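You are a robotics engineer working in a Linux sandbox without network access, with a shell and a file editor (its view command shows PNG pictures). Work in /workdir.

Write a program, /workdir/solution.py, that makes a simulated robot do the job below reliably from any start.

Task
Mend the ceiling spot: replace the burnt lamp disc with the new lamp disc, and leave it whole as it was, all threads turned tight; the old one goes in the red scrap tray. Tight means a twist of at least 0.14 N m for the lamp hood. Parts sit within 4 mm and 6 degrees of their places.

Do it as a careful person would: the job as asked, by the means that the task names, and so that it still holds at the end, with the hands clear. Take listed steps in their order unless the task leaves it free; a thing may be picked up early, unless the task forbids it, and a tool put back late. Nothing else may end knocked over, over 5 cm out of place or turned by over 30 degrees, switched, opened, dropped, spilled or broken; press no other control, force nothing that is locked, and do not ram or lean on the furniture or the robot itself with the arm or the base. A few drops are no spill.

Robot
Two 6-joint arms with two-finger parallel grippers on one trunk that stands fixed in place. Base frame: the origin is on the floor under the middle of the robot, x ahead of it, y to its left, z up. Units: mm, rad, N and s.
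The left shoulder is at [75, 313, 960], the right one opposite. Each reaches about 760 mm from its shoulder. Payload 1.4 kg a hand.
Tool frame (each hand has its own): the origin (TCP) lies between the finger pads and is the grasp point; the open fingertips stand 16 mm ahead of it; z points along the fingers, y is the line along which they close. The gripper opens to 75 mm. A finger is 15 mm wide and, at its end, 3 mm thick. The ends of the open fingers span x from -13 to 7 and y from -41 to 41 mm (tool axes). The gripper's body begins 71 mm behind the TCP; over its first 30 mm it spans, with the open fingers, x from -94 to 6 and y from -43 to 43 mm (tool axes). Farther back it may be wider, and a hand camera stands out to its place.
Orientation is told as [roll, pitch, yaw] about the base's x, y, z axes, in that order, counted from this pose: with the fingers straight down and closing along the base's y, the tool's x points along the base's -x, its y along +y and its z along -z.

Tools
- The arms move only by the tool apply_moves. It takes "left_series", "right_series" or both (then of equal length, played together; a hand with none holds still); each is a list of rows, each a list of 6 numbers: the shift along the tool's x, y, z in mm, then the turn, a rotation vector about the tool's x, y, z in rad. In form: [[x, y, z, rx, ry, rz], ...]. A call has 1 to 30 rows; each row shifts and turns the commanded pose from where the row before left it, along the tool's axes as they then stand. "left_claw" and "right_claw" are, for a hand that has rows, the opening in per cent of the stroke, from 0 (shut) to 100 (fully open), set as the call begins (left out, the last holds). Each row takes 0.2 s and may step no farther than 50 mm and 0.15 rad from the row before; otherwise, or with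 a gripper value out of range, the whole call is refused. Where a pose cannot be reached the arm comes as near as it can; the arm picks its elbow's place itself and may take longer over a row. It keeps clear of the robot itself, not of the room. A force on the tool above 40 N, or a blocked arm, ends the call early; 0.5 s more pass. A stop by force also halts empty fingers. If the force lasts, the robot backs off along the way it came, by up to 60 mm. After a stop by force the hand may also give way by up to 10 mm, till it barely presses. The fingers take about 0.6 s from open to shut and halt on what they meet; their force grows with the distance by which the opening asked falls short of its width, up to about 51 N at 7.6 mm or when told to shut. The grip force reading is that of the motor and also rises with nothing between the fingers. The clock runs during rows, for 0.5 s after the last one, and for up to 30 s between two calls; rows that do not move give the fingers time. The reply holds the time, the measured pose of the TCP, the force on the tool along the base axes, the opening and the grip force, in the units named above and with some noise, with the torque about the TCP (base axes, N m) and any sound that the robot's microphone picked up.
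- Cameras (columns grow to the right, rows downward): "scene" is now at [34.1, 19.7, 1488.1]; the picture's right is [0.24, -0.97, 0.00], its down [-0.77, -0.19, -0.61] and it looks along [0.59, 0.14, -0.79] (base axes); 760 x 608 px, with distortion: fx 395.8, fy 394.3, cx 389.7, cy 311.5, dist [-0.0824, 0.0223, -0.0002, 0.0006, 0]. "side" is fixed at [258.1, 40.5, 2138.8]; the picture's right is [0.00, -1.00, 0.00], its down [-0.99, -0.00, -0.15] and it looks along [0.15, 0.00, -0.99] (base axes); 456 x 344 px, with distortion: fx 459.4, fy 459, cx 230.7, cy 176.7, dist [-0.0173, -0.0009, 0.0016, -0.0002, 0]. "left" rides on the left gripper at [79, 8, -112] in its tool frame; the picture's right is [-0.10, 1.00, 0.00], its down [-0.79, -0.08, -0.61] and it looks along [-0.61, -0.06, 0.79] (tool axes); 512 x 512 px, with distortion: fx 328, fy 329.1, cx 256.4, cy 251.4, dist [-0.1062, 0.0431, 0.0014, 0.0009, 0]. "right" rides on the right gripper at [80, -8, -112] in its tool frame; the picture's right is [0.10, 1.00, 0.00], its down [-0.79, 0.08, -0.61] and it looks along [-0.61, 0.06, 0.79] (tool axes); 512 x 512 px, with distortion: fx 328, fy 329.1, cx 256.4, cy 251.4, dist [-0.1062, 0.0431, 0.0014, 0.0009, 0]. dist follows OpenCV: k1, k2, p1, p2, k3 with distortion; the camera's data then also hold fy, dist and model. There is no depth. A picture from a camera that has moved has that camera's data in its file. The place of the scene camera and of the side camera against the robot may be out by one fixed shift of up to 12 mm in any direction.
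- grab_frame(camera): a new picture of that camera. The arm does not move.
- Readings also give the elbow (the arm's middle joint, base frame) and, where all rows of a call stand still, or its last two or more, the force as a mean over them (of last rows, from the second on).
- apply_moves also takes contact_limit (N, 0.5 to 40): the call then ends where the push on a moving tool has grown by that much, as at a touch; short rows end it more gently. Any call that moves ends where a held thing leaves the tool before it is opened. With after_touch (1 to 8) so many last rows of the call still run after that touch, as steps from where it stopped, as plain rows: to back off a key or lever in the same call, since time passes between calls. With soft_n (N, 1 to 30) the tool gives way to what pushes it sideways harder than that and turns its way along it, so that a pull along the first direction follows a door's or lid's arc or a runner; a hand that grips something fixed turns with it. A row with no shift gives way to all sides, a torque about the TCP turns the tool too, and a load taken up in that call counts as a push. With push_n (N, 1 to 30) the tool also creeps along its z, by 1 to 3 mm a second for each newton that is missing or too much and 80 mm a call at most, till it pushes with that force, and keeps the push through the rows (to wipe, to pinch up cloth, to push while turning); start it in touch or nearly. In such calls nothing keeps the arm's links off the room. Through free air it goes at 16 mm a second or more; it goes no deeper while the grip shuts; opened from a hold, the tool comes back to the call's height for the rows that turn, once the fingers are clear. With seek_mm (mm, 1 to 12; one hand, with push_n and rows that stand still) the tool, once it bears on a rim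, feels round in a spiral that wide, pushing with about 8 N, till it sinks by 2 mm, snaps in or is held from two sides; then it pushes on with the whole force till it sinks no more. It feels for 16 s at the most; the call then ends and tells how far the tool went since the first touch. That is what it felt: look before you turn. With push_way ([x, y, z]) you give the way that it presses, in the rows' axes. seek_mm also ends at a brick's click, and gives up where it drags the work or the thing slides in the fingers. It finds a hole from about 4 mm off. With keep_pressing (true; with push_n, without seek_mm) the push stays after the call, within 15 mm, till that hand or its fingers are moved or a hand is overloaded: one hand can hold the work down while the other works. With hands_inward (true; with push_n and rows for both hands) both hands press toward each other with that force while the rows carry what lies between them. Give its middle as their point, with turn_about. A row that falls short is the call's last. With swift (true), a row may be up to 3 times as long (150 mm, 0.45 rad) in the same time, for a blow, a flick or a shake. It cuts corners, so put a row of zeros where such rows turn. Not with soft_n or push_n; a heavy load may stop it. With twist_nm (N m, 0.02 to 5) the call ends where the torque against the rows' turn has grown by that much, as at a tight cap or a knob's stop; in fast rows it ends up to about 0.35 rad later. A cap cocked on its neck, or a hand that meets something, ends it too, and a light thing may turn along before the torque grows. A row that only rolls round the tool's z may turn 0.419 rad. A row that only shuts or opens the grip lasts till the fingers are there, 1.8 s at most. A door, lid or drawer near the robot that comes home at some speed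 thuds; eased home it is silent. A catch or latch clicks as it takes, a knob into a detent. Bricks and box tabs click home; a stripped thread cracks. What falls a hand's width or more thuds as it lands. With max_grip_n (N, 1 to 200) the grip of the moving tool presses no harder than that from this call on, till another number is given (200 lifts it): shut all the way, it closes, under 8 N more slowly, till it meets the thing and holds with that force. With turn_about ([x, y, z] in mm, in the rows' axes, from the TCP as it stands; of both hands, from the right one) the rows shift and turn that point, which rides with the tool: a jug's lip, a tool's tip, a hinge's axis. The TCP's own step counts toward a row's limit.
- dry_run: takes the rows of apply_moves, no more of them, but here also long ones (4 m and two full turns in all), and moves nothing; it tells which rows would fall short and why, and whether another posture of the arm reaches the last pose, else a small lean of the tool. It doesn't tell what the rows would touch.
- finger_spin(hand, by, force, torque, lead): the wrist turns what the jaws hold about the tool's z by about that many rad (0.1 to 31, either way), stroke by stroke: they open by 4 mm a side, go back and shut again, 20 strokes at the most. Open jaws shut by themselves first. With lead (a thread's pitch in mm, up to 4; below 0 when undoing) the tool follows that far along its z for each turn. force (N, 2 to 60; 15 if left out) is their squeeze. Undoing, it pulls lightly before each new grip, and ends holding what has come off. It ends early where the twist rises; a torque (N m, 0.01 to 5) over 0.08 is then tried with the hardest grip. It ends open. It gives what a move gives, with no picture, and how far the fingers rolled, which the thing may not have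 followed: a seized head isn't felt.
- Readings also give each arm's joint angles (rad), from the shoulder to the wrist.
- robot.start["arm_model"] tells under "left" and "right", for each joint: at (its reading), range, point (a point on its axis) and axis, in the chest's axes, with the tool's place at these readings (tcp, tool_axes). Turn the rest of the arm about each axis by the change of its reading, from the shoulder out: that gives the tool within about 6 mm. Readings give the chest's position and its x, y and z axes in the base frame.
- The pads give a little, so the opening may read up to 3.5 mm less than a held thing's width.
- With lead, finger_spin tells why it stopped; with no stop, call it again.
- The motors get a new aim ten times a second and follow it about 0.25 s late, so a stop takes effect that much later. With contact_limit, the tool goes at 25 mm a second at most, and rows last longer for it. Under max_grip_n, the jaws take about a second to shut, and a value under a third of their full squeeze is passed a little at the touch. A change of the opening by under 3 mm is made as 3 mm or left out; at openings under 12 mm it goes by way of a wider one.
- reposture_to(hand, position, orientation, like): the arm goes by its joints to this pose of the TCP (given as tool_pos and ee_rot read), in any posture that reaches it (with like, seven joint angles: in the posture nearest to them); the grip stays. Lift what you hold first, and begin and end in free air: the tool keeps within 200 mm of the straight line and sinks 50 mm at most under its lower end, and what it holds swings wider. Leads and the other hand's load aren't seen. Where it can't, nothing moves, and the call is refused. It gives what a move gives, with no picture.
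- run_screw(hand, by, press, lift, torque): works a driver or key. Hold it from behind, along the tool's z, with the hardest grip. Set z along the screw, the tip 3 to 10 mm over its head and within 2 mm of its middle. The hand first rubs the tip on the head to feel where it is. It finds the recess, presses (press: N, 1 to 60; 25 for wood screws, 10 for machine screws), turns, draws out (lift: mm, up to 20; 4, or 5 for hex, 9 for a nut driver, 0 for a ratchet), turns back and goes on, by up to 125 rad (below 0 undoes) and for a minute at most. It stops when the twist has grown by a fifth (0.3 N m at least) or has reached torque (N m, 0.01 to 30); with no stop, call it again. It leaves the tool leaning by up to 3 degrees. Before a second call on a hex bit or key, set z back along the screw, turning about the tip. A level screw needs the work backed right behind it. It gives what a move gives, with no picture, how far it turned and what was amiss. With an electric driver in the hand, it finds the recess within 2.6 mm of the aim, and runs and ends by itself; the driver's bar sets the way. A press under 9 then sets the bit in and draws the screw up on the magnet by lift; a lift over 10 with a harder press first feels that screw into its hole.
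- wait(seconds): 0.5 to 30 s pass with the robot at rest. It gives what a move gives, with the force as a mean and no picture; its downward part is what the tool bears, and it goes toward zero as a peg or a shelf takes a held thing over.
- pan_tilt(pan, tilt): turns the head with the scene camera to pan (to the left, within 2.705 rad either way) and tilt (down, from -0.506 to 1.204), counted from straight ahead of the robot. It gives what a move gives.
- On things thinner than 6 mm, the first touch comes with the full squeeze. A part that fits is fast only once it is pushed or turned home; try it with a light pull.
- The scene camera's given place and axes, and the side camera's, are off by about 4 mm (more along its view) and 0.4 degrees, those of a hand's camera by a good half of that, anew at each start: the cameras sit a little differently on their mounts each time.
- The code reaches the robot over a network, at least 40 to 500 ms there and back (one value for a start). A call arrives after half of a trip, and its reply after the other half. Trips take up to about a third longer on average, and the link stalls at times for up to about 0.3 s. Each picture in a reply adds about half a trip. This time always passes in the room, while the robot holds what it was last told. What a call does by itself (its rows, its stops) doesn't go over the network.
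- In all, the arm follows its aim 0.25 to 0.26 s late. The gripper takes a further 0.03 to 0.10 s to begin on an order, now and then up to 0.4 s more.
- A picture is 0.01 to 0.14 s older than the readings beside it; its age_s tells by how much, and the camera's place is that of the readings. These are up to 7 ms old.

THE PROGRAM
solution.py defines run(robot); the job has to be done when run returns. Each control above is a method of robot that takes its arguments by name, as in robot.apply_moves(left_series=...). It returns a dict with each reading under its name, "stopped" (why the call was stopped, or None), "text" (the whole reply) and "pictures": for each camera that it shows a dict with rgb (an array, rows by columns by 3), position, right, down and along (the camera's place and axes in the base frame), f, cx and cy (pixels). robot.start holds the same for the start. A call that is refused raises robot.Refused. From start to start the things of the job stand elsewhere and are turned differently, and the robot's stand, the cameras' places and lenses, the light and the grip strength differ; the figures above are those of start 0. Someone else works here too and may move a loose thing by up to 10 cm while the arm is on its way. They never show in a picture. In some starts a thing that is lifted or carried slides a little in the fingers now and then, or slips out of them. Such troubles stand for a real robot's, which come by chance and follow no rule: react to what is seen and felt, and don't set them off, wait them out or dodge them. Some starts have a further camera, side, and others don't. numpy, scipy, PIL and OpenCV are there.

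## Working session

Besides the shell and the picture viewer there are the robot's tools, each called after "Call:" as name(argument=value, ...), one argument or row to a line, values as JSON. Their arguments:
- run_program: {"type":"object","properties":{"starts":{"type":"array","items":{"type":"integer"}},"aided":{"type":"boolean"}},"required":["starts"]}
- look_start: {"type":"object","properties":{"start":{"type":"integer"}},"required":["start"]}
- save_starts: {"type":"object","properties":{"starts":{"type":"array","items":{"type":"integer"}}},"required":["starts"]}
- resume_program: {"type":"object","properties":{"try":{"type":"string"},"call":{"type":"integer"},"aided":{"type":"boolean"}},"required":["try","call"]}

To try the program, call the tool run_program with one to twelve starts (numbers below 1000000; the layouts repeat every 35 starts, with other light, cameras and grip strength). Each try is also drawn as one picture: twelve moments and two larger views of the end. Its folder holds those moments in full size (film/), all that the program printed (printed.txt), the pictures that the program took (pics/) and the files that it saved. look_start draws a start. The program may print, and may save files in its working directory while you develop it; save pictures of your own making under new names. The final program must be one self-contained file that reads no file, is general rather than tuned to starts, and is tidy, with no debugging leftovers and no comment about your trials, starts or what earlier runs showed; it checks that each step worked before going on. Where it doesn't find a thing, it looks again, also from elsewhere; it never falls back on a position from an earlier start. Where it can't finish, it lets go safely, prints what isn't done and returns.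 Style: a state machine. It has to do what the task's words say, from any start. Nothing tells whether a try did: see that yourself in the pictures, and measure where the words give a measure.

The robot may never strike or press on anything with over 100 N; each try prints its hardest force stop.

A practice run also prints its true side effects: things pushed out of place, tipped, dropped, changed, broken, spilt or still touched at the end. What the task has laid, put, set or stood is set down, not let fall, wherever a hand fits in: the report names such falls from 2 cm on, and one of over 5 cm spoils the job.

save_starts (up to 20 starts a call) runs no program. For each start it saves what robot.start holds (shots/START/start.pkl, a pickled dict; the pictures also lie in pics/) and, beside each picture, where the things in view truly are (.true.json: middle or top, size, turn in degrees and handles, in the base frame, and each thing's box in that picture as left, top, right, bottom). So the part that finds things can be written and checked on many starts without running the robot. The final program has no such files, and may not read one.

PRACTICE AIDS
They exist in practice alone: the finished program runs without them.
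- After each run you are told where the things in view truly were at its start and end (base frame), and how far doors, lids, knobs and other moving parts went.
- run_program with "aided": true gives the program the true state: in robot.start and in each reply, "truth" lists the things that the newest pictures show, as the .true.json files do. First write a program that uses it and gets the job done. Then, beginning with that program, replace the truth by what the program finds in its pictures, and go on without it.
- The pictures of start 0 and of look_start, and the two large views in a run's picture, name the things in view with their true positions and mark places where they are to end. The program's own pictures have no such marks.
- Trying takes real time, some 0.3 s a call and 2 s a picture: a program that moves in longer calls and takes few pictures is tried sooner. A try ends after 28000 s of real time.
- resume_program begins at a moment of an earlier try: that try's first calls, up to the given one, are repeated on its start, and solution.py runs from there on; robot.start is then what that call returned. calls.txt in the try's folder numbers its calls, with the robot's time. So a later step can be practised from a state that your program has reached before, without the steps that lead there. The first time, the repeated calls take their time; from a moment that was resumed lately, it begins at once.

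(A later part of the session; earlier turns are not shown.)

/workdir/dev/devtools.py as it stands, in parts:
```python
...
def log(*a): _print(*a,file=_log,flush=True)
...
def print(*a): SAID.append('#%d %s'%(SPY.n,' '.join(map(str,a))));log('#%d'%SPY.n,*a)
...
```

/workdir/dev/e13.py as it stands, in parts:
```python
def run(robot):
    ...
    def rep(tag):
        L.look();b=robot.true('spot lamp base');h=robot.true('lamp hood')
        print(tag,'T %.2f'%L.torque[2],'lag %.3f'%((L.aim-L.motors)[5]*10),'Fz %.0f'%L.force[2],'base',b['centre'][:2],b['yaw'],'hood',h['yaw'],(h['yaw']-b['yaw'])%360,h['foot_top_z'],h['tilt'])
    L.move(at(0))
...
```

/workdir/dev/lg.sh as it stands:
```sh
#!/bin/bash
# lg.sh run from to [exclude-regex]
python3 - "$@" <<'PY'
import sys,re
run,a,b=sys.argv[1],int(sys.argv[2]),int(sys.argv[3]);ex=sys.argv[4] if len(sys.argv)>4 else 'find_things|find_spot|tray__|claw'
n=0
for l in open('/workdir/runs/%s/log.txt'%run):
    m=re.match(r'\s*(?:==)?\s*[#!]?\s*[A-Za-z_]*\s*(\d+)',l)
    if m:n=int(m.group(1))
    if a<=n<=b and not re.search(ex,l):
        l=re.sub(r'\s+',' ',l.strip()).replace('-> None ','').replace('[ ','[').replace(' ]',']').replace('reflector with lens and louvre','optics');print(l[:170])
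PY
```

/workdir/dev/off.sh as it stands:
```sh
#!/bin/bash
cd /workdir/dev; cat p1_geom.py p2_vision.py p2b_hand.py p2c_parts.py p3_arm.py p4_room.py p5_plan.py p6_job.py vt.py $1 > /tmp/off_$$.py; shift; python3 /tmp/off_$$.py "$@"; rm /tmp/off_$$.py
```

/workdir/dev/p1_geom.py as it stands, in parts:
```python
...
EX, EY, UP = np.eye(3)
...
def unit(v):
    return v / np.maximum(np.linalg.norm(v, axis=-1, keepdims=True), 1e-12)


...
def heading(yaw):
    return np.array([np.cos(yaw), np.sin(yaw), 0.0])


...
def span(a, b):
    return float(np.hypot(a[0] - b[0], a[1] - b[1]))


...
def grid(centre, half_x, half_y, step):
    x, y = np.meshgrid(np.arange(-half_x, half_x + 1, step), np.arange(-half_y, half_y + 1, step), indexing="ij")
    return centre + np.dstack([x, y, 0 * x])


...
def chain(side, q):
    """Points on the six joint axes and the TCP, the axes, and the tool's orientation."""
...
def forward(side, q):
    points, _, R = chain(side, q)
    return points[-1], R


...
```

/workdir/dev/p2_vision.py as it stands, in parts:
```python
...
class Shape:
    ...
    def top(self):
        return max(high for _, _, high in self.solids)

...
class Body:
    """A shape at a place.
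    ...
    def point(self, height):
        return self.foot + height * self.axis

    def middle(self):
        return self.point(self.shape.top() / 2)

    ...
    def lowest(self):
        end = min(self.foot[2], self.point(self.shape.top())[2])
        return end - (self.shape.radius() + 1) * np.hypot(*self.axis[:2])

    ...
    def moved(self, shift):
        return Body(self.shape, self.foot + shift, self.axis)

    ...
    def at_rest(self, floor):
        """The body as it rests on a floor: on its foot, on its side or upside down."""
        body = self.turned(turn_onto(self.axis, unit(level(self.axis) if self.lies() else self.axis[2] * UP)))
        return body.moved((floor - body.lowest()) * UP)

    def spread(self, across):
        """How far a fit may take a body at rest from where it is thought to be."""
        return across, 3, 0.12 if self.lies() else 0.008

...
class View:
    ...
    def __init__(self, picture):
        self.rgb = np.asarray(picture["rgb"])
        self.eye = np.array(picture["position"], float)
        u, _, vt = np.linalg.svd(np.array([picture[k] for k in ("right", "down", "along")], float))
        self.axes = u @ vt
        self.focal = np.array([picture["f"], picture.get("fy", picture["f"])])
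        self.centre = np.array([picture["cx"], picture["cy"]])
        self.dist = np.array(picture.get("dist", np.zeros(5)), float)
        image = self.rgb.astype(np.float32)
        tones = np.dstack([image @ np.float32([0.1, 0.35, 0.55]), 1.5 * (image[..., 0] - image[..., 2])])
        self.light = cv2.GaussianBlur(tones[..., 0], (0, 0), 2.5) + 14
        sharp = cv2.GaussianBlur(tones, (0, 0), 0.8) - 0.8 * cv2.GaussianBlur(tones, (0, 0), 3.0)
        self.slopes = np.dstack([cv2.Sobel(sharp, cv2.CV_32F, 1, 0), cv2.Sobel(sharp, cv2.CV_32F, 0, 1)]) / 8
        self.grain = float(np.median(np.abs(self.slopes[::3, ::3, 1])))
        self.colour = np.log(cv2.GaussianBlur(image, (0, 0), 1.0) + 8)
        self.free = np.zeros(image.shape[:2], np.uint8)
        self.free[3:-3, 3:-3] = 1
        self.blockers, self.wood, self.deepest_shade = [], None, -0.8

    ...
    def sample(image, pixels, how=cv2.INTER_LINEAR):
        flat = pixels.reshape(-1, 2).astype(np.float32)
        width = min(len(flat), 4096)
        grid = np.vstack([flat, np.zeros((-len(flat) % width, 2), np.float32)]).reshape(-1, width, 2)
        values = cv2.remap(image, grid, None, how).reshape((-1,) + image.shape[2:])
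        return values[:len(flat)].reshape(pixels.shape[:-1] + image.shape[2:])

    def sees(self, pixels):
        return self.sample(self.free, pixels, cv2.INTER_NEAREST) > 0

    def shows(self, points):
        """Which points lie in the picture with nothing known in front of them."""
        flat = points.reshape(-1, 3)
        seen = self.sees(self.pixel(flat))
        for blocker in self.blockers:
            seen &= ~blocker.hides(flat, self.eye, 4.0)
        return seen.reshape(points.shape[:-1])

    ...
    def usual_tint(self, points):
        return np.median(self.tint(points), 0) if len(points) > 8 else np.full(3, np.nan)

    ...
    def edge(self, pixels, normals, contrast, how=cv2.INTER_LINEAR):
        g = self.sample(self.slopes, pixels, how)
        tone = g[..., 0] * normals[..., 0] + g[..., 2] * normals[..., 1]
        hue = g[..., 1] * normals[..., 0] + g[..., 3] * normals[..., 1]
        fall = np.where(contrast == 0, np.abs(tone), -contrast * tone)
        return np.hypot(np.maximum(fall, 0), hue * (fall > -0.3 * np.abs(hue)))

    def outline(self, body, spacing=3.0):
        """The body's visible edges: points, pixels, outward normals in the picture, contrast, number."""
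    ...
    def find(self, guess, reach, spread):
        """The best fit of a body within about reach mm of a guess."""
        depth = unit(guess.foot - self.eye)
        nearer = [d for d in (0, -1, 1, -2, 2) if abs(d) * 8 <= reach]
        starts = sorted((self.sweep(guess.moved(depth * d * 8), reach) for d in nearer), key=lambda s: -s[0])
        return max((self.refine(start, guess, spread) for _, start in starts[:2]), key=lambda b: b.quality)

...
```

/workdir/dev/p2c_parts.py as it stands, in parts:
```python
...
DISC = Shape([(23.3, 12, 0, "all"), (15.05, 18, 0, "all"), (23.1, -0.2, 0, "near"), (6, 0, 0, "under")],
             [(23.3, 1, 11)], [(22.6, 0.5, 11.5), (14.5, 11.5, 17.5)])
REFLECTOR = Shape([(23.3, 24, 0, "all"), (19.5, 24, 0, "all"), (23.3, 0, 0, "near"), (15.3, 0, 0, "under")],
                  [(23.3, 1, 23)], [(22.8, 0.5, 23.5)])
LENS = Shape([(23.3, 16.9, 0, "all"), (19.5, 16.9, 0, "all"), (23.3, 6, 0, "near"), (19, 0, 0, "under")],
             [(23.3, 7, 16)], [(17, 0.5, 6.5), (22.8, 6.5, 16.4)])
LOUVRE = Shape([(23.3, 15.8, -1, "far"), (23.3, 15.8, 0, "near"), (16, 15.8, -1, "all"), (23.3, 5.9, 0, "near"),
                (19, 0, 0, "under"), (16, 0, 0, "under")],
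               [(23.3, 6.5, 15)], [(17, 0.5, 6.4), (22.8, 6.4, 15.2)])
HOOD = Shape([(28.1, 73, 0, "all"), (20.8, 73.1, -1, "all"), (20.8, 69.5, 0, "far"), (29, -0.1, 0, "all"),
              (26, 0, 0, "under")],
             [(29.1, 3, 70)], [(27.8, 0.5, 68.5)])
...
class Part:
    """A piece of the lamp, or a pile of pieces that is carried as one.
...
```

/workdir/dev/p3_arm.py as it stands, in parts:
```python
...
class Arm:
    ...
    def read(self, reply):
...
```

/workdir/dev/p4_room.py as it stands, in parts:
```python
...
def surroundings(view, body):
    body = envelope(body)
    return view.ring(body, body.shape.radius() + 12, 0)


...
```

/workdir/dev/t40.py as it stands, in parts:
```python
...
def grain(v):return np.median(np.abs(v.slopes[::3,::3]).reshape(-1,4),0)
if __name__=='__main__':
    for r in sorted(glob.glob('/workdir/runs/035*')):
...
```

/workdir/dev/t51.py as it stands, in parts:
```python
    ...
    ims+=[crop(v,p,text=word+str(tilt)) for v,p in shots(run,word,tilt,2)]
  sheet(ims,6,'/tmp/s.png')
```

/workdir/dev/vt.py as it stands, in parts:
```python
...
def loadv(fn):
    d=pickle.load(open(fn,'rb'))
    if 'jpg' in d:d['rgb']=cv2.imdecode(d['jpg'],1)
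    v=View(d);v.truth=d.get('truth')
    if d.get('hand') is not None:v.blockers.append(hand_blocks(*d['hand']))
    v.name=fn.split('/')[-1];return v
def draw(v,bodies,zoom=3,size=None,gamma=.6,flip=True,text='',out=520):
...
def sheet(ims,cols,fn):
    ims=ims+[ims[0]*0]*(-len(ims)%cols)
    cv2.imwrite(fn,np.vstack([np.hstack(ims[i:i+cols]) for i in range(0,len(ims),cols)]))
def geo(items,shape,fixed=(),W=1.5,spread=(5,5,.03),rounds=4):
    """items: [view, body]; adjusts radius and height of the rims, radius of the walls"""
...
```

Call:
resume_program(
  try="043_start86",
  call=224,
  aided=true,
)

```text
start 86: the program ran to its end; ended at 829 s after 148 calls; force stops 0; side effects: none; picture: runs/044_start86/film.png
truly, at the start (base frame, mm): spot lamp base middle [413.0, 135.0, 769.0], turned -56.0 degrees; new lamp disc middle [289.0, 371.0, 749.0], turned 110.0 degrees; frosted lens middle [413.0, 135.0, 830.0], turned -56.0 degrees; louvre middle [413.0, 135.0, 841.0], turned -56.0 degrees; lamp hood middle [413.0, 135.0, 817.0], turned -56.0 degrees; red scrap tray top [509.0, -42.0, 744.0], turned -45.0 degrees; scrap tray middle [509.0, -42.0, 751.0], turned -45.0 degrees; leaflet middle [500.0, 451.0, 873.0], turned -34.0 degrees
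truly, at the end (base frame, mm): spot lamp base middle [412.0, 134.0, 769.0], turned -54.0 degrees; new lamp disc middle [412.0, 134.0, 801.0], turned 30.0 degrees; reflector middle [412.0, 134.0, 816.0], turned -55.0 degrees; frosted lens middle [412.0, 134.0, 830.0], turned -55.0 degrees; louvre middle [412.0, 134.0, 841.0], turned -55.0 degrees; lamp hood middle [286.0, 181.0, 776.0], turned -100.0 degrees; burnt lamp disc middle [510.0, -42.0, 753.0], turned -54.0 degrees; red scrap tray top [509.0, -42.0, 744.0], turned -45.0 degrees; leaflet middle [500.0, 451.0, 873.0], turned -34.0 degrees; spout middle [63.0, 485.0, 754.0], turned -5.0 degrees; riser pipe middle [74.0, 576.0, 770.0], turned -45.0 degrees; press top middle [127.0, 636.0, 750.0], turned -45.0 degrees; vent cap middle [-21.0, 530.0, 748.0], turned -45.0 degrees; scrap tray middle [509.0, -42.0, 751.0], turned -45.0 degrees
#148 RECOVERED mounted (new d refle lens louvr) loose [('hood', array([276., 182.]))]
#148 end clock 829 pics 52 cpu 149
```

Call:
resume_program(
  try="043_start91",
  call=125,
  aided=true,
)

```text
start 91: the program ran to its end; ended at 772 s after 167 calls; force stops 0; side effects: none; picture: runs/045_start91/film.png
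truly, at the start (base frame, mm): spot lamp base middle [380.0, 107.0, 769.0], turned 4.0 degrees; new lamp disc middle [265.0, 25.0, 749.0], turned 85.0 degrees; frosted lens middle [380.0, 107.0, 830.0], turned 4.0 degrees; louvre middle [380.0, 107.0, 841.0], turned 4.0 degrees; lamp hood middle [380.0, 107.0, 817.0], turned 4.0 degrees; red scrap tray top [545.0, -148.0, 744.0], turned -45.0 degrees; leaflet middle [572.0, 271.0, 873.0], turned -46.0 degrees; scrap tray middle [545.0, -148.0, 751.0], turned -45.0 degrees
truly, at the end (base frame, mm): spot lamp base middle [382.0, 104.0, 769.0], turned 5.0 degrees; new lamp disc middle [265.0, 25.0, 749.0], turned 85.0 degrees; reflector middle [338.0, 501.0, 752.0], turned -39.0 degrees; frosted lens middle [283.0, 402.0, 748.0], turned -173.0 degrees; louvre middle [428.0, 245.0, 748.0], turned -28.0 degrees; lamp hood middle [403.0, -23.0, 776.0], turned 107.0 degrees; burnt lamp disc middle [382.0, 104.0, 801.0], turned 5.0 degrees; red scrap tray top [545.0, -148.0, 744.0], turned -45.0 degrees; riser pipe middle [109.0, 470.0, 770.0], turned -45.0 degrees; press top middle [162.0, 530.0, 750.0], turned -45.0 degrees; leaflet middle [573.0, 271.0, 873.0], turned -46.0 degrees; pump body middle [-13.0, 550.0, 769.0], turned -45.0 degrees; leaflet middle [207.0, 757.0, 873.0], turned -39.0 degrees; scrap tray middle [545.0, -148.0, 751.0], turned -45.0 degrees
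#134 ['the left forearm leant on something, up to 46 N', 'stops so far: 1', 'stopped in row 24 (left hand): th
#134 search: the left arm was stopped: stopped in row 24 (left hand): the arm was blocked (forearm on somethin
#149 ['the left forearm leant on something, up to 46 N', 'hardest press of base, trunk or arm so far: 46 N', '
#149 search: the left arm was stopped: stopped in row 27 (left hand): the arm was blocked (forearm on somethin
#150 ['the left forearm leant on something, up to 8 N', 'hardest press of base, trunk or arm so far: 46 N', 's
... 4 more
#167 ['the left forearm leant on something, up to 6 N', 'hardest press of base, trunk or arm so far: 46 N', 's
#167 Not done: the burnt disc is not in the tray; the new disc is not in place; the reflector is not in place;
#167 end clock 772 pics 50 cpu 336
```

```bash
cd /workdir/dev; ls ../runs | tail -3; ./lg.sh 044_start86 0 200 'search [0-9]+ \(|find |tray__|claw|glide' | head -70
```

```text
043_start91
044_start86
045_start91
place_part 0 (hood B[572.4 309.6 743.6] ax[0. -0.] q0.00 e0) -> None
== survey 0 t=402
T 2 base 412 134 769 y-54 t0 | new disc 412 134 801 y30 t0 | reflector 412 134 816 y-55 t0 | frosted lens 412 134 830 y-55 t0 | louvre 412 134 841 y-55 t0 | hood 367 219 
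place_part 2 (hood B[572.7 309.9 743.7] ax[-0. -0.] q0.54 e10) -> None
== inspect 2 t=404
measure 4 ( () new d) -> e108 rise 0.4 True B[401.3 135.3 799.4] ax[2.4 0.3] q0.53 e22
measure 4 ( (new d) refle) -> e139 rise 17.8 False B[405.9 132.6 824.1] ax[-10.4 7.7] q0.54 e29
measure 4 ( (new d) refle+lens) -> e142 rise 10.2 False B[403.2 134.3 818.2] ax[1. 1.] q0.55 e35
measure 4 ( (new d) refle+lens+louvr) -> e178 rise -0.5 True B[401.2 135.4 809.7] ax[2.2 -0.3] q0.73 e82
measure 4 ( (new d refle) lens) -> e164 rise 10.4 False B[403.4 134.4 836.1] ax[0.7 0.9] q0.62 e46
measure 4 ( (new d refle) lens+louvr) -> e184 rise -0.1 True B[402.5 135.1 827.1] ax[0.3 -0.] q0.74 e77
measure 4 ( (new d refle lens) louvr) -> e180 rise 0.2 True B[402.7 134.9 837.9] ax[0.1 0.2] q0.72 e64
measure 4 ( (new d refle lens louvr) hood) -> e57 rise -7.2 False B[399.9 135.4 787.3] ax[-0.2 2.6] q0.42 e4
== survey 4 t=408
== search 11 t=421
small_things 11 () -> ([120. 612. 743.65] [372. 228. 743.65] [872. 228. 743.65])
find_fallen 15 -> False
T 17 carton 870 177 805 y-55 t0
find_fallen 19 -> False
place_part 23 (hood B[323.8 228.7 771.] ax[97.3 -23.] q0.72 e72) -> None
find_fallen 23 -> True
find_fallen 23 -> False
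== stand_up 24 t=497
righting 24 (hood) -> (7.15 left 0.68 -0.23 0.68 -1.19 table[280. 324. 725.])
place_part 26 (hood B[323.7 227. 771.6] ax[97.4 -22.6] q0.68 e79) -> None
place_part 28 (hood B[323.7 227.9 771.8] ax[97.5 -22.3] q0.67 e88) -> None
place_part 30 (hood B[322.7 227.9 771.8] ax[97.6 -21.9] q0.61 e69) -> None
T 32 hood 368 219 768 y77 t90
place_part 32 (hood B[322.3 228.8 771.3] ax[97.8 -21.1] q0.69 e89) -> None
place_part 38 (hood B[263.8 356.2 771.6] ax[37.9 -92.5] q0.00 e0) -> None
== survey 40 t=527
T 43 hood 289 320 769 y22 t90
== search 47 t=538
small_things 47 () -> ([116. 612. 743.65] [292. 336. 743.65] [872. 228. 743.65])
place_part 51 (hood B[289.8 287.7 773.2] ax[-37.3 92.8] q0.83 e87) -> None
find_fallen 51 -> True
find_fallen 51 -> False
== stand_up 52 t=557
righting 52 (hood) -> (1.74 left 0.68 -1.19 -0.89 -1.76 table[280. 192. 744.])
place_part 54 (hood B[293.2 282.9 768.3] ax[-37.3 92.8] q0.48 e20) -> None
place_part 56 (hood B[290.6 291.5 771.5] ax[-36.6 93.] q0.51 e33) -> None
place_part 58 (hood B[290.5 292. 771.6] ax[-36.7 93.] q0.54 e40) -> None
T 60 hood 288 320 769 y23 t90
place_part 60 (hood B[290. 291.8 771.4] ax[-38.4 92.3] q0.55 e43) -> None
place_part 66 (hood B[278.1 191.4 746.7] ax[0.9 -1.1] q0.00 e0) -> None
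== survey 68 t=592
T 71 hood 289 194 776 y4 t180
== search 75 t=604
small_things 75 () -> ([116. 612. 743.65] [124. 524. 743.65] [268. 188. 743.65] [304. 212. 743.65] [872. 228. 743.65])
find_fallen 79 -> False
place_part 83 (hood B[328.3 251.6 814.1] ax[-0.3 0.5] q0.69 e88) -> None
find_fallen 83 -> True
find_fallen 83 -> False
== stand_up 84 t=648
righting 84 (hood) -> (1.84 left 0.90 0.82 -0.77 -2.05 table[304. 72. 726.])
place_part 86 (hood B[327.3 252.2 816.] ax[0.1 0.4] q0.69 e93) -> None
place_part 88 (hood B[327.3 252. 816.1] ax[-0.4 0.1] q0.80 e78) -> None
place_part 90 (hood B[327.1 252.2 815.9] ax[-0.5 0.1] q0.85 e88) -> None
T 92 hood 337 251 777 y3 t180
place_part 99 (hood B[291.3 38.9 774.2] ax[45.8 88.5] q0.00 e0) -> None
== survey 101 t=690
T 104 hood 313 70 769 y152 t90
== search 108 t=702
small_things 108 () -> ([120. 612. 743.65] [316. 72. 743.65] [776. -200. 743.65] [816. -164. 743.65] [872. 228. 743.65])
find_fallen 112 -> False
place_part 116 (hood B[285.6 35.7 772.2] ax[47.2 88.1] q0.71 e72) -> None
find_fallen 116 -> True
find_fallen 116 -> False
== stand_up 117 t=749
righting 117 (hood) -> (2.27 left 0.57 -2.06 -1.00 0.78 table[268. 180. 744.])
```

```bash
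cd /workdir/dev; ./lg.sh 045_start91 0 200 'search [0-9]+ \(|find |tray__|claw|glide|measure' | cut -c1-210 | head -90
```

```text
place_part 0 (new d B[262. 25.5 741.8] ax[-0. 0.] q0.00 e0) -> None
place_part 0 (hood B[399.8 -22.3 741.8] ax[0. 0.] q0.00 e0) -> None
== survey 0 t=252
T 2 base 382 104 769 y5 t0 | new disc 265 25 749 y85 t0 | reflector 376 201 752 y36 t180 | frosted lens 349 240 748 y24 t180 | louvre 288 237 748 y-148 t0 | hood 403 -23 
place_part 2 (new d B[262. 25.5 741.9] ax[-0. -0.] q0.66 e14) -> None
place_part 2 (hood B[399.8 -22.3 741.7] ax[-0. -0.] q0.93 e38) -> None
== inspect 2 t=253
== survey 4 t=258
place_part 7 (new d B[261.7 25.1 741.8] ax[-0. -0.] q0.64 e13) -> None
place_part 7 (hood B[399.4 -22.7 741.7] ax[-0. -0.] q0.93 e38) -> None
== search 7 t=270
small_things 7 () -> ([116. 620. 741.78] [160. 540. 741.78] [288. 240. 741.78] [348. 240. 741.78] [456. 652. 741.78] [884. 104. 741.78])
place_part 11 (lens B[343.5 243.7 757.8] ax[-0. 0.] q0.79 e56) -> None
find_fallen 11 -> True
place_part 11 (louvr B[282.9 240.9 740.7] ax[0.1 -0.1] q0.79 e39) -> None
find_fallen 11 -> True
place_part 11 (refle B[371.7 202.1 765.3] ax[0.3 0.1] q0.81 e52) -> None
find_fallen 11 -> True
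find_fallen 11 -> False
== stand_up 12 t=313
righting 12 (lens) -> (2.12 left 0.79 -0.80 -0.88 1.05 table[256. 372. 750.])
place_part 14 (lens B[345.6 243.1 755.8] ax[-0.2 0.4] q0.73 e70) -> None
place_part 16 (lens B[344.9 243. 755.4] ax[-0.3 0.5] q0.74 e78) -> None
place_part 18 (lens B[344.3 242.8 755.3] ax[-0.2 0.4] q0.78 e88) -> None
T 20 frosted lens 349 240 749 y24 t180
place_part 27 (lens B[264.6 380.4 770.1] ax[-49.4 -86.6] q0.00 e0) -> None
== survey 29 t=356
T 32 reflector 378 199 752 y36 t180 | frosted lens 283 402 748 y-173 t0
place_part 32 (new d B[261.7 25.1 741.9] ax[-0. -0.] q0.64 e13) -> None
place_part 32 (hood B[399.4 -22.7 741.7] ax[-0. -0.] q0.93 e38) -> None
place_part 32 (refle B[374.5 199.6 765.3] ax[0. 0.] q0.91 e28) -> None
== search 36 t=365
small_things 36 () -> ([112. 628. 741.78] [156. 540. 741.78] [284. 408. 741.78] [288. 240. 741.78] [452. 656. 741.78] [776. -344. 741.78] [884. 104. 741.78])
place_part 40 (louvr B[285.2 239.8 762.5] ax[0.2 0.1] q0.68 e67) -> None
find_fallen 40 -> True
find_fallen 40 -> False
place_part 44 (lens B[275.5 407.7 744.3] ax[-0. -0.1] q0.79 e49) -> None
find_fallen 44 -> True
find_fallen 44 -> False
== stand_up 45 t=426
righting 45 (refle) -> (2.13 left 0.79 -0.71 -0.88 1.42 table[256. 324. 753.])
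place_part 47 (refle B[374.1 202.1 763.9] ax[0.1 0.2] q0.74 e84) -> None
place_part 49 (refle B[374.5 201.7 763.] ax[0. 0.3] q0.68 e74) -> None
place_part 51 (refle B[374.5 201.1 762.9] ax[0.3 0.2] q0.72 e84) -> None
place_part 54 (refle B[374.6 200.9 763.3] ax[0.2 0.1] q0.67 e72) -> None
T 56 reflector 377 198 752 y36 t180
place_part 56 (refle B[373.3 200.6 763.3] ax[0.2 0.2] q0.66 e53) -> None
place_part 64 (refle B[260.5 337.6 771.5] ax[-16. -98.1] q0.00 e0) -> None
== survey 66 t=479
T 69 reflector 265 316 764 y172 t90
place_part 69 (new d B[261.6 25.1 741.9] ax[-0. -0.] q0.66 e14) -> None
place_part 69 (hood B[399.4 -22.6 741.7] ax[-0. -0.] q0.96 e40) -> None
place_part 69 (louvr B[285.3 238.4 757.1] ax[0. 0.] q0.73 e28) -> None
place_part 69 (lens B[278.6 403.4 741.7] ax[-0. -0.] q0.69 e15) -> None
== search 69 t=485
small_things 69 () -> ([116. 624. 741.78] [156. 540. 741.78] [268. 324. 741.78] [452. 652. 741.78] [884. 104. 741.78])
place_part 73 (refle B[260.6 332.1 766.5] ax[-14.4 -98.9] q0.77 e54) -> None
find_fallen 73 -> True
find_fallen 73 -> False
== stand_up 74 t=507
righting 74 (louvr) -> (2.47 left -0.75 -1.87 0.92 0.48 table[388. 228. 750.])
place_part 77 (louvr B[283.3 233.7 763.9] ax[0. -0.1] q0.48 e22) -> None
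place_part 79 (louvr B[283.6 233.9 764.2] ax[0. -0.1] q0.54 e47) -> None
place_part 81 (louvr B[283.7 233.5 764.1] ax[-0. -0.1] q0.54 e48) -> None
T 83 louvre 289 236 748 y-147 t0
place_part 83 (louvr B[284.9 233.3 757.1] ax[-0. -0.1] q0.44 e11) -> None
place_part 91 (louvr B[381.4 226.9 763.] ax[88.1 46.1] q0.00 e0) -> None
== survey 93 t=555
T 96 louvre 428 245 748 y-28 t0
place_part 96 (new d B[261.6 25.2 741.9] ax[-0. -0.] q0.66 e14) -> None
place_part 96 (hood B[399.4 -22.6 741.7] ax[-0. -0.] q0.96 e40) -> None
place_part 96 (lens B[281.4 406.9 742.2] ax[0. 0.] q0.80 e21) -> None
place_part 96 (refle B[261.8 328.5 765.4] ax[-11.5 -99.3] q0.75 e18) -> None
== search 96 t=560
small_things 96 () -> ([116. 624. 741.78] [156. 540. 741.78] [456. 652. 741.78] [884. 104. 741.78])
place_part 100 (louvr B[426.2 249.4 760.6] ax[0.1 0.] q0.69 e61) -> None
find_fallen 100 -> True
find_fallen 100 -> False
== stand_up 101 t=585
righting 101 (refle) -> (3.01 left -0.75 -1.69 0.82 0.65 table[328. 504. 742.])
place_part 104 (refle B[262.7 327.3 765.9] ax[-16.6 -98.5] q0.74 e68) -> None
place_part 106 (refle B[262.5 326.5 765.2] ax[-15.9 -98.7] q0.69 e74) -> None
place_part 108 (refle B[262.6 326.3 765.2] ax[-15.7 -98.8] q0.66 e70) -> None
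place_part 111 (refle B[262.6 326.5 764.8] ax[-15.8 -98.8] q0.59 e52) -> None
place_part 114 (refle B[262.5 326.4 765.] ax[-15.7 -98.8] q0.63 e64) -> None
T 116 reflector 267 317 763 y175 t90
place_part 116 (refle B[264. 327. 764.8] ax[-10.2 -99.5] q0.61 e45) -> None
place_part 124 (refle B[329.5 507. 740.6] ax[-1.7 -1.1] q0.00 e0) -> None
== survey 126 t=635
T 129 reflector 338 501 752 y-39 t0
```

```bash
cd /workdir/dev; ./lg.sh 045_start91 129 170 'search [0-9]+ \(|find |tray__|claw|glide|measure|place_part' | cut -c1-260 | head -30; cat > t53.py <<'E'
S=pickle.load(open('/workdir/runs/045_start91/sends.pkl','rb'))
for s in S:
    if s['stop'] or 129<s['n']<136:
        pts,_,R=chain(s['side'],s['m1']);print(s['n'],s['side'],s['by'][2:],'q',s['m1'],'elbow',pts[2].round(),'wrist',pts[3].round(),'tcp',pts[-1].round(),'goal',forward(s['side'],s['aims'][-1])[0].round(),s['aims'][-1],bool(s['stop']))
E
./off.sh t53.py; ls ../runs/045_start91/pics | grep scene.png | tail -4
```

```text
T 129 reflector 338 501 752 y-39 t0
== search 129 t=640
small_things 129 () -> ([116. 624. 741.78] [156. 540. 741.78] [456. 652. 741.78] [884. 104. 741.78])
find_fallen 133 -> False
== recover 134 t=664
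! 135 apply_moves ['stops so far: 1']
! 136 apply_moves ['stops so far: 1']
== put_aside 136 t=666
== survey 136 t=666
! 137 apply_moves ['stops so far: 1']
! 138 pan_tilt ['stops so far: 1']
== inspect 139 t=670
! 140 apply_moves ['stops so far: 1']
== survey 141 t=674
! 142 apply_moves ['stops so far: 1']
! 143 pan_tilt ['stops so far: 1']
== search 144 t=686
small_things 144 () -> ([116. 624. 741.78] [160. 540. 741.78] [460. 652. 741.78] [884. 108. 741.78])
! 145 apply_moves ['stops so far: 1']
! 147 apply_moves ['stops so far: 1']
find_fallen 148 -> False
== recover 149 t=716
! 150 apply_moves ['the left forearm leant on something, up to 8 N', 'hardest press of base, trunk or arm so far: 46 N', 'stops so far: 2']
! 151 apply_moves ['hardest press of base, trunk or arm so far: 46 N', 'stops so far: 2']
== put_aside 151 t=718
== survey 151 t=718
! 152 apply_moves ['hardest press of base, trunk or arm so far: 46 N', 'stops so far: 2']
! 153 pan_tilt ['hardest press of base, trunk or arm so far: 46 N', 'stops so far: 2']
== inspect 154 t=722
! 155 apply_moves ['hardest press of base, trunk or arm so far: 46 N', 'stops so far: 2']
130 left ['travel', 'look_at'] q [ 1.29 -0.09  2.39  0.67  0.15  0.68] elbow [  59.  296. 1223.] wrist [ 121.  510. 1105.] tcp [121. 519. 860.] goal [121. 516. 856.] [ 1.29 -0.08  2.4   0.66  0.15  0.69] False
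132 left ['travel', 'look_at'] q [ 1.09 -0.1   2.39  0.67 -0.11 -0.69] elbow [  58.  295. 1223.] wrist [ 160.  493. 1105.] tcp [172. 496. 860.] goal [172. 498. 862.] [ 1.09 -0.09  2.38  0.69 -0.12 -0.7 ] False
134 left ['travel', 'look_at'] q [0.76 0.68 1.   1.31 0.12 0.58] elbow [ 194.  429. 1165.] wrist [ 375.  602. 1199.] tcp [373. 604. 954.] goal [418. 652. 858.] [0.77 0.97 0.86 1.11 0.15 0.63] True
135 left ['g', 'run'] q [0.77 0.68 1.   1.31 0.13 0.58] elbow [ 194.  428. 1166.] wrist [ 374.  602. 1199.] tcp [372. 604. 954.] goal [373. 604. 954.] [0.76 0.68 1.   1.31 0.12 0.58] False
149 left ['travel', 'look_at'] q [0.77 0.72 0.88 1.43 0.13 0.62] elbow [ 200.  435. 1158.] wrist [ 378.  606. 1211.] tcp [370. 603. 967.] goal [422. 652. 858.] [0.77 0.99 0.83 1.13 0.15 0.63] True
164 left ['travel', 'look_at'] q [0.78 0.72 0.88 1.43 0.15 0.62] elbow [ 199.  436. 1158.] wrist [ 375.  609. 1210.] tcp [369. 604. 966.] goal [419. 652. 859.] [0.77 0.97 0.86 1.11 0.15 0.63] True
305_scene.png
310_scene.png
320_scene.png
325_scene.png
```

View /workdir/runs/045_start91/film.png

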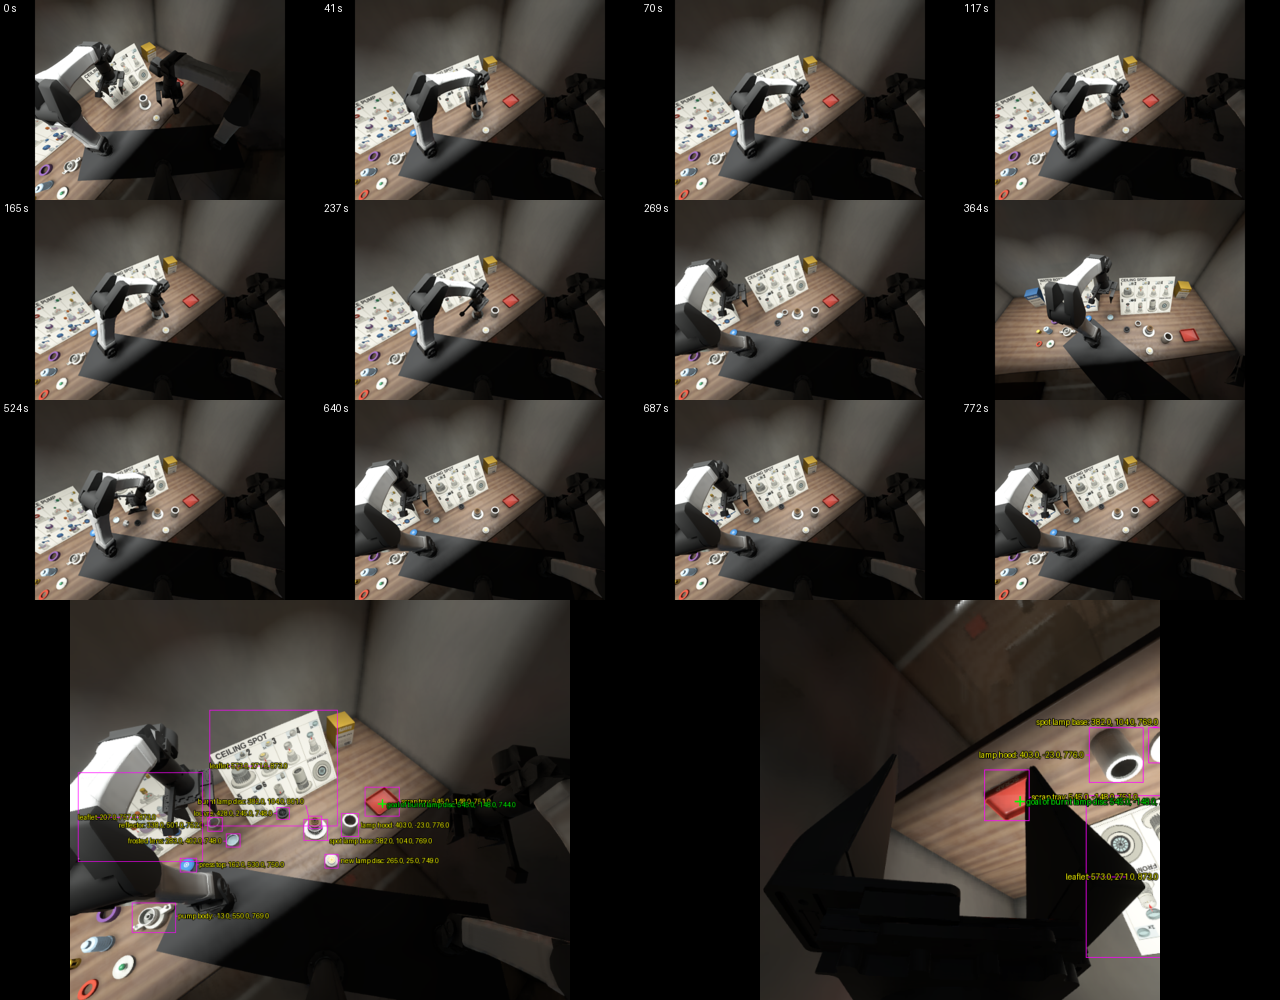

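```bash
cd /workdir/dev; cat > t54.py <<'E'
exec(open('t51.py').read())
ims=[]
def both(run,ns,shape,foot,axis):
    b0=Body(shape,foot,unit(np.array(axis,float))).at_rest(742);b1=Body(shape,b0.point(shape.top()),-b0.axis)
    for n in ns:
        v=loadv('/workdir/runs/%s/v%03d.pkl'%(run,n))
        for b in (b0,b1):
            f=v.find(b,8,b.spread(4));ims.append(draw(v,[f],text='e%.0f dz%.1f'%(f.evidence,f.lowest()-742),out=300))
both('045_start91',(38,40),LOUVRE,(285,239,742),UP)
both('044_start86',(49,51),HOOD,(289.8,287.7,772),(-.373,.928,0))
both('044_start86',(13,15),HOOD,(323.8,228.7,772),(.973,-.23,0))
sheet(ims,4,'/tmp/s.png')
E
./off.sh t54.py
```

```text
(no output)
```

View /tmp/s.png

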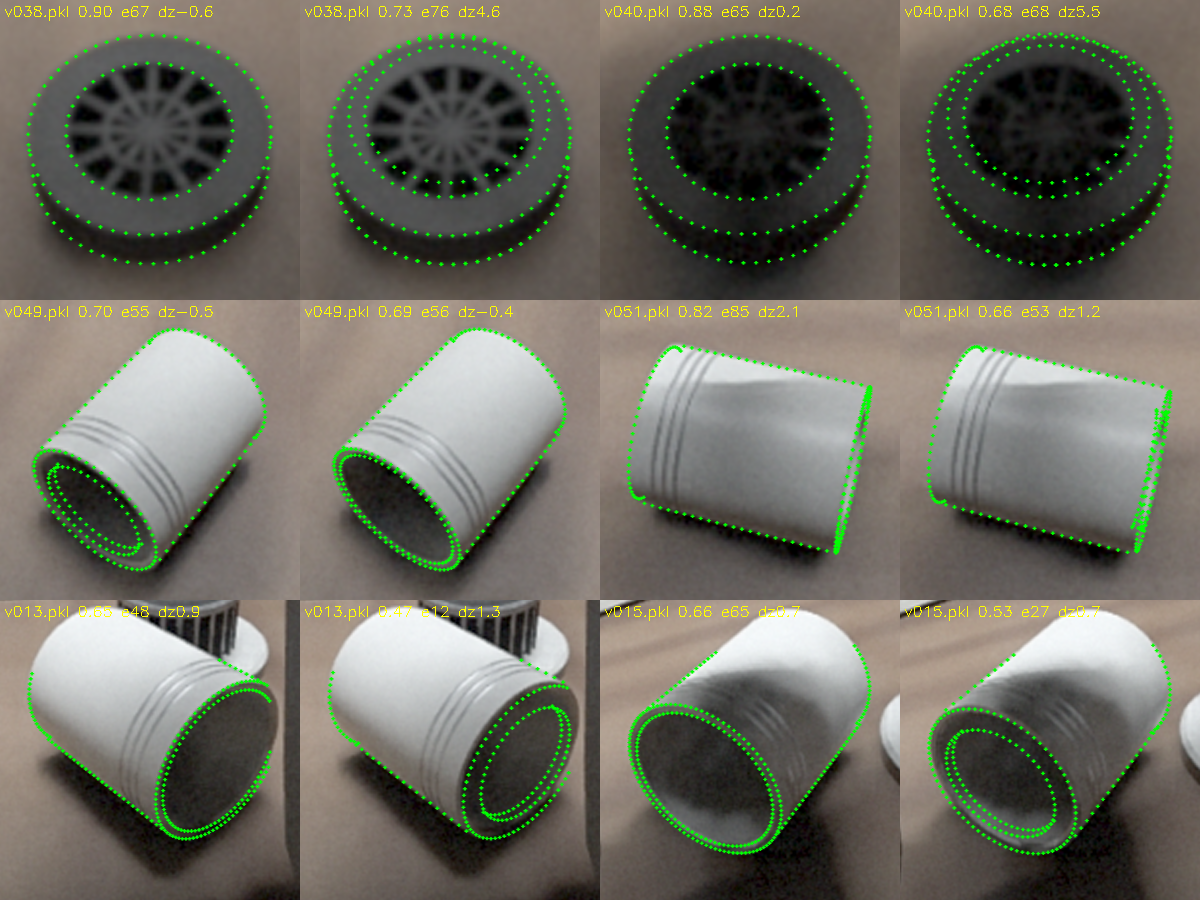

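```bash
cd /workdir/dev; nproc; cat > t55.py <<'E'
import warnings;warnings.simplefilter('ignore')
from multiprocessing import Pool
optics=[Part("reflector", REFLECTOR, 24, 5, 64, 70), Part("lens", LENS, 17, 8.5, 82, 88),Part("louvre", LOUVRE, 16, 8.5, 93, 99)]
S=dict(refl=REFLECTOR,lens=LENS,louvre=LOUVRE,new=DISC,burnt=DISC,hood=HOOD)
def strength(v,b):
    P,px,N,C,K=v.outline(b);s=v.sees(px);px,N,C=px[s],N[s],C[s]
    if len(px)<12:return np.full(1,1e-3)
    return np.max([v.edge(px+t*N,N,C) for t in(-.7,0,.7)],0)/v.sample(v.light,px)
def work(a):
    fn,k,p,tilt,yaw=a;v=loadv(fn);sh=S[k]
    if not v.shows(grid(p,25,25,25).reshape(-1,3)).all():return None
    axes=[UP if tilt<20 else -UP] if tilt!=90 else [heading(np.radians(yaw)+s*np.pi/2) for s in(-1,1)]
    bs=[Body(sh,p-ax*sh.top()/2,ax) for ax in axes];b=max((v.find(x,16,x.spread(12)) for x in bs),key=lambda b:b.quality)
    if b.quality<.5:return None
    out={}
    for k2,sh2 in S.items():
        if (k2=='hood')!=(k=='hood') or (k2 in('new','burnt'))!=(k in('new','burnt')) or {k,k2}=={'new','burnt'}:continue
        for sg in(1,-1):
            ax=b.axis*sg*(np.sign(b.axis@axes[0]));x=Body(sh2,b.middle()-ax*sh2.top()/2,ax);x=x.moved((b.lowest()-x.lowest())*UP)
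            f=v.find(x,7,x.spread(6));out[k2,sg]=(f.quality,f.evidence,strength(v,f),f.lowest()-b.lowest())
    pts=(3*v.outline(b)[0]+b.middle())/4
    return fn,k,tilt,yaw,np.linalg.norm(p-v.eye),out,v.usual_tint(pts)-v.usual_tint(surroundings(v,b))
if __name__=='__main__':
    jobs=[];rng=np.random.default_rng(0)
    for run in sorted(glob.glob('/workdir/runs/0[2-9]*')):
        last={}
        for fn in sorted(glob.glob(run+'/v*.pkl')):
            try:d=pickle.load(open(fn,'rb'))
            except Exception:continue
            T=[t for t in d.get('truth') or [] if 'centre' in t]
            for t in T:
                k=next((k for k in S if k in t['name']),None)
                if not k or t.get('foot_top_z',[0])[0]>741.5:continue
                p=np.array(t['centre']);tilt=int(round(t.get('tilt',0)/90)*90)
                if any(o is not t and any(w in o['name'] for w in S) and span(o['centre'],p)<25 for o in T):continue
                dist=np.linalg.norm(p-d['position']);key=(k,tilt)
                if 170<dist<380 and (key not in last or np.linalg.norm(last[key]-d['position'])>50) and (tilt or k in('refl','lens','louvre') or rng.random()<.04):
                    last[key]=d['position'];jobs.append((fn,k,p,tilt,t['yaw']))
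    print(len(jobs));R=[r for r in Pool(4).map(work,jobs) if r];pickle.dump(R,open('post.pkl','wb'));print(len(R))
E
time ./off.sh t55.py; cat > t56.py <<'E'
R=pickle.load(open('post.pkl','rb'))
rules=dict(q=lambda r:r[0],ev=lambda r:r[1],geo=lambda r:np.log(r[2]+.01).mean(),geo3=lambda r:np.log(r[2]+.03).mean(),sat=lambda r:(r[2]**2/(r[2]**2+.07**2)).mean(),sat4=lambda r:(r[2]**2/(r[2]**2+.04**2)).mean())
from collections import defaultdict
E=defaultdict(lambda:defaultdict(int));T=defaultdict(list);votes=defaultdict(float)
for fn,k,tilt,yaw,d,out,tint in R:
    if tilt==90:votes[fn.split('/v')[0],k,round(yaw/10)]+=rules['geo'](out[k,1])-rules['geo'](out[k,-1])
for fn,k,tilt,yaw,d,out,tint in R:
    sg=1 if tilt!=90 or votes[fn.split('/v')[0],k,round(yaw/10)]>0 else -1
    E[k,tilt]['n']+=1;T[k,tilt].append(tint)
    for n,f in rules.items():
        c={h:f(r) for h,r in out.items() if (h[0]=='louvre')==(k=='louvre')};E[k,tilt][n]+=max(c,key=c.get)!=(k,sg)
for k in sorted(E):print(k,dict(E[k]),'light',np.nanpercentile(np.array(T[k])[:,0],[0,10,50,90,100]))
E
./off.sh t56.py
```

```text
2
858
161
('burnt', 0) {'n': 1, 'q': 0, 'ev': 0, 'geo': 0, 'geo3': 0, 'sat': 0, 'sat4': 0} light [-0.54 -0.54 -0.54 -0.54 -0.54]
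('hood', 0) {'n': 7, 'q': 0, 'ev': 0, 'geo': 0, 'geo3': 0, 'sat': 0, 'sat4': 0} light [-0.73 -0.53 -0.19 -0.09 -0.07]
('hood', 90) {'n': 21, 'q': 8, 'ev': 7, 'geo': 2, 'geo3': 2, 'sat': 3, 'sat4': 4} light [-0.58 -0.48  0.26  0.58  0.74]
('hood', 180) {'n': 1, 'q': 0, 'ev': 0, 'geo': 0, 'geo3': 0, 'sat': 0, 'sat4': 0} light [-0.43 -0.43 -0.43 -0.43 -0.43]
('lens', 0) {'n': 21, 'q': 0, 'ev': 0, 'geo': 0, 'geo3': 0, 'sat': 0, 'sat4': 0} light [-0.78 -0.12  0.46  0.55  1.05]
('lens', 180) {'n': 5, 'q': 1, 'ev': 1, 'geo': 0, 'geo3': 0, 'sat': 0, 'sat4': 1} light [0.71 0.72 0.75 1.34 1.58]
('louvre', 0) {'n': 24, 'q': 0, 'ev': 4, 'geo': 1, 'geo3': 1, 'sat': 1, 'sat4': 1} light [-1.34 -1.14 -0.99 -0.4  -0.08]
('louvre', 180) {'n': 23, 'q': 0, 'ev': 0, 'geo': 0, 'geo3': 0, 'sat': 0, 'sat4': 0} light [-1.41 -1.38 -1.33 -1.08 -1.07]
('new', 0) {'n': 12, 'q': 1, 'ev': 1, 'geo': 8, 'geo3': 7, 'sat': 7, 'sat4': 8} light [0.6  0.65 0.79 0.87 0.88]
('new', 90) {'n': 24, 'q': 4, 'ev': 3, 'geo': 8, 'geo3': 8, 'sat': 8, 'sat4': 8} light [-0.38 -0.32  0.19  1.07  1.79]
('refl', 0) {'n': 13, 'q': 0, 'ev': 0, 'geo': 0, 'geo3': 0, 'sat': 0, 'sat4': 0} light [-0.87 -0.82 -0.36 -0.04  0.34]
('refl', 90) {'n': 4, 'q': 0, 'ev': 0, 'geo': 0, 'geo3': 0, 'sat': 0, 'sat4': 0} light [-0.47 -0.46 -0.4   0.2   0.45]
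('refl', 180) {'n': 5, 'q': 1, 'ev': 1, 'geo': 1, 'geo3': 1, 'sat': 1, 'sat4': 1} light [-0.38 -0.34 -0.12 -0.07 -0.05]
real	0m23.431s
user	0m34.123s
sys	0m6.180s
```

```bash
cd /workdir/dev; cat > t57.py <<'E'
import warnings;warnings.simplefilter('ignore')
R=pickle.load(open('post.pkl','rb'));S=dict(refl=REFLECTOR,lens=LENS,louvre=LOUVRE,new=DISC,hood=HOOD)
for k,sh in S.items():
    items=[]
    for fn,k2,tilt,yaw,d,out,tint in R:
        if k2!=k or tilt==0:continue
        v=loadv(fn);t=next(t for t in v.truth if k in t['name']);p=np.array(t['centre'])
        axes=[-UP] if tilt==180 else [heading(np.radians(yaw)+s*np.pi/2) for s in(-1,1)]
        g=lambda b:np.log(v.edge(*[v.outline(b)[i] for i in(1,2,3)])/v.sample(v.light,v.outline(b)[1])+.01).mean()
        b=max((v.find(x,16,x.spread(12)) for x in [Body(sh,p-ax*sh.top()/2,ax) for ax in axes]),key=g)
        if b.quality>.6 and (v.eye-b.foot)@b.axis<-40:items.append([v,b])
    print(k,len(items))
    if items:
        und=[i for i,r in enumerate(sh.rims) if r[3]=='under'];fixed=[j for j in range(2*len(sh.rims)+len(sh.walls)) if j//2 not in und or j>=2*len(sh.rims)]
        geo(items,sh,fixed,W=2,spread=(5,3,.02))
E
./off.sh t57.py | grep -E "under|^[a-z]"
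sed -i 's/^rules=.*/G=lambda r:np.log(r[2]+.01).mean();rules=dict(q=lambda r:r[0],geo=G,a1=lambda r:r[0]+.1*G(r),a2=lambda r:r[0]+.2*G(r),a4=lambda r:r[0]+.4*G(r),lo=lambda r:np.log(np.percentile(r[2],25)+.005),lo15=lambda r:np.log(np.percentile(r[2],15)+.005),ql=lambda r:r[0]+.2*np.log(np.percentile(r[2],25)+.005))/' t56.py; ./off.sh t56.py | cut -d'}' -f1 | tr -d "'"
```

```text
refl 5
  rim [14.86, 0.56] (0, 'under') n 0.0 good 0.00
lens 5
  rim [18.97, 1.04] (0, 'under') n 235.0 good 0.77
louvre 23
  rim [18.61, 0.87] (0, 'under') n 970.0 good 0.70
  rim [15.68, -0.55] (0, 'under') n 812.0 good 0.97
new 10
  rim [5.76, 0.37] (0, 'under') n 200.0 good 0.92
hood 9
  rim [25.91, 0.56] (0, 'under') n 717.0 good 0.71
(burnt, 0) {n: 1, q: 0, geo: 0, a1: 0, a2: 0, a4: 0, lo: 0, lo15: 0, ql: 0
(hood, 0) {n: 7, q: 0, geo: 0, a1: 0, a2: 0, a4: 0, lo: 0, lo15: 0, ql: 0
(hood, 90) {n: 21, q: 8, geo: 2, a1: 7, a2: 5, a4: 5, lo: 4, lo15: 4, ql: 7
(hood, 180) {n: 1, q: 0, geo: 0, a1: 0, a2: 0, a4: 0, lo: 0, lo15: 0, ql: 0
(lens, 0) {n: 21, q: 0, geo: 0, a1: 0, a2: 0, a4: 0, lo: 3, lo15: 1, ql: 0
(lens, 180) {n: 5, q: 1, geo: 0, a1: 1, a2: 1, a4: 1, lo: 0, lo15: 1, ql: 1
(louvre, 0) {n: 24, q: 0, geo: 1, a1: 0, a2: 0, a4: 0, lo: 0, lo15: 1, ql: 0
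(louvre, 180) {n: 23, q: 0, geo: 0, a1: 0, a2: 0, a4: 0, lo: 0, lo15: 0, ql: 0
(new, 0) {n: 12, q: 1, geo: 8, a1: 2, a2: 2, a4: 2, lo: 5, lo15: 8, ql: 2
(new, 90) {n: 24, q: 4, geo: 8, a1: 4, a2: 3, a4: 3, lo: 4, lo15: 2, ql: 2
(refl, 0) {n: 13, q: 0, geo: 0, a1: 0, a2: 0, a4: 0, lo: 4, lo15: 0, ql: 0
(refl, 90) {n: 4, q: 0, geo: 0, a1: 0, a2: 0, a4: 0, lo: 0, lo15: 0, ql: 0
(refl, 180) {n: 5, q: 1, geo: 1, a1: 1, a2: 1, a4: 1, lo: 1, lo15: 1, ql: 1
```

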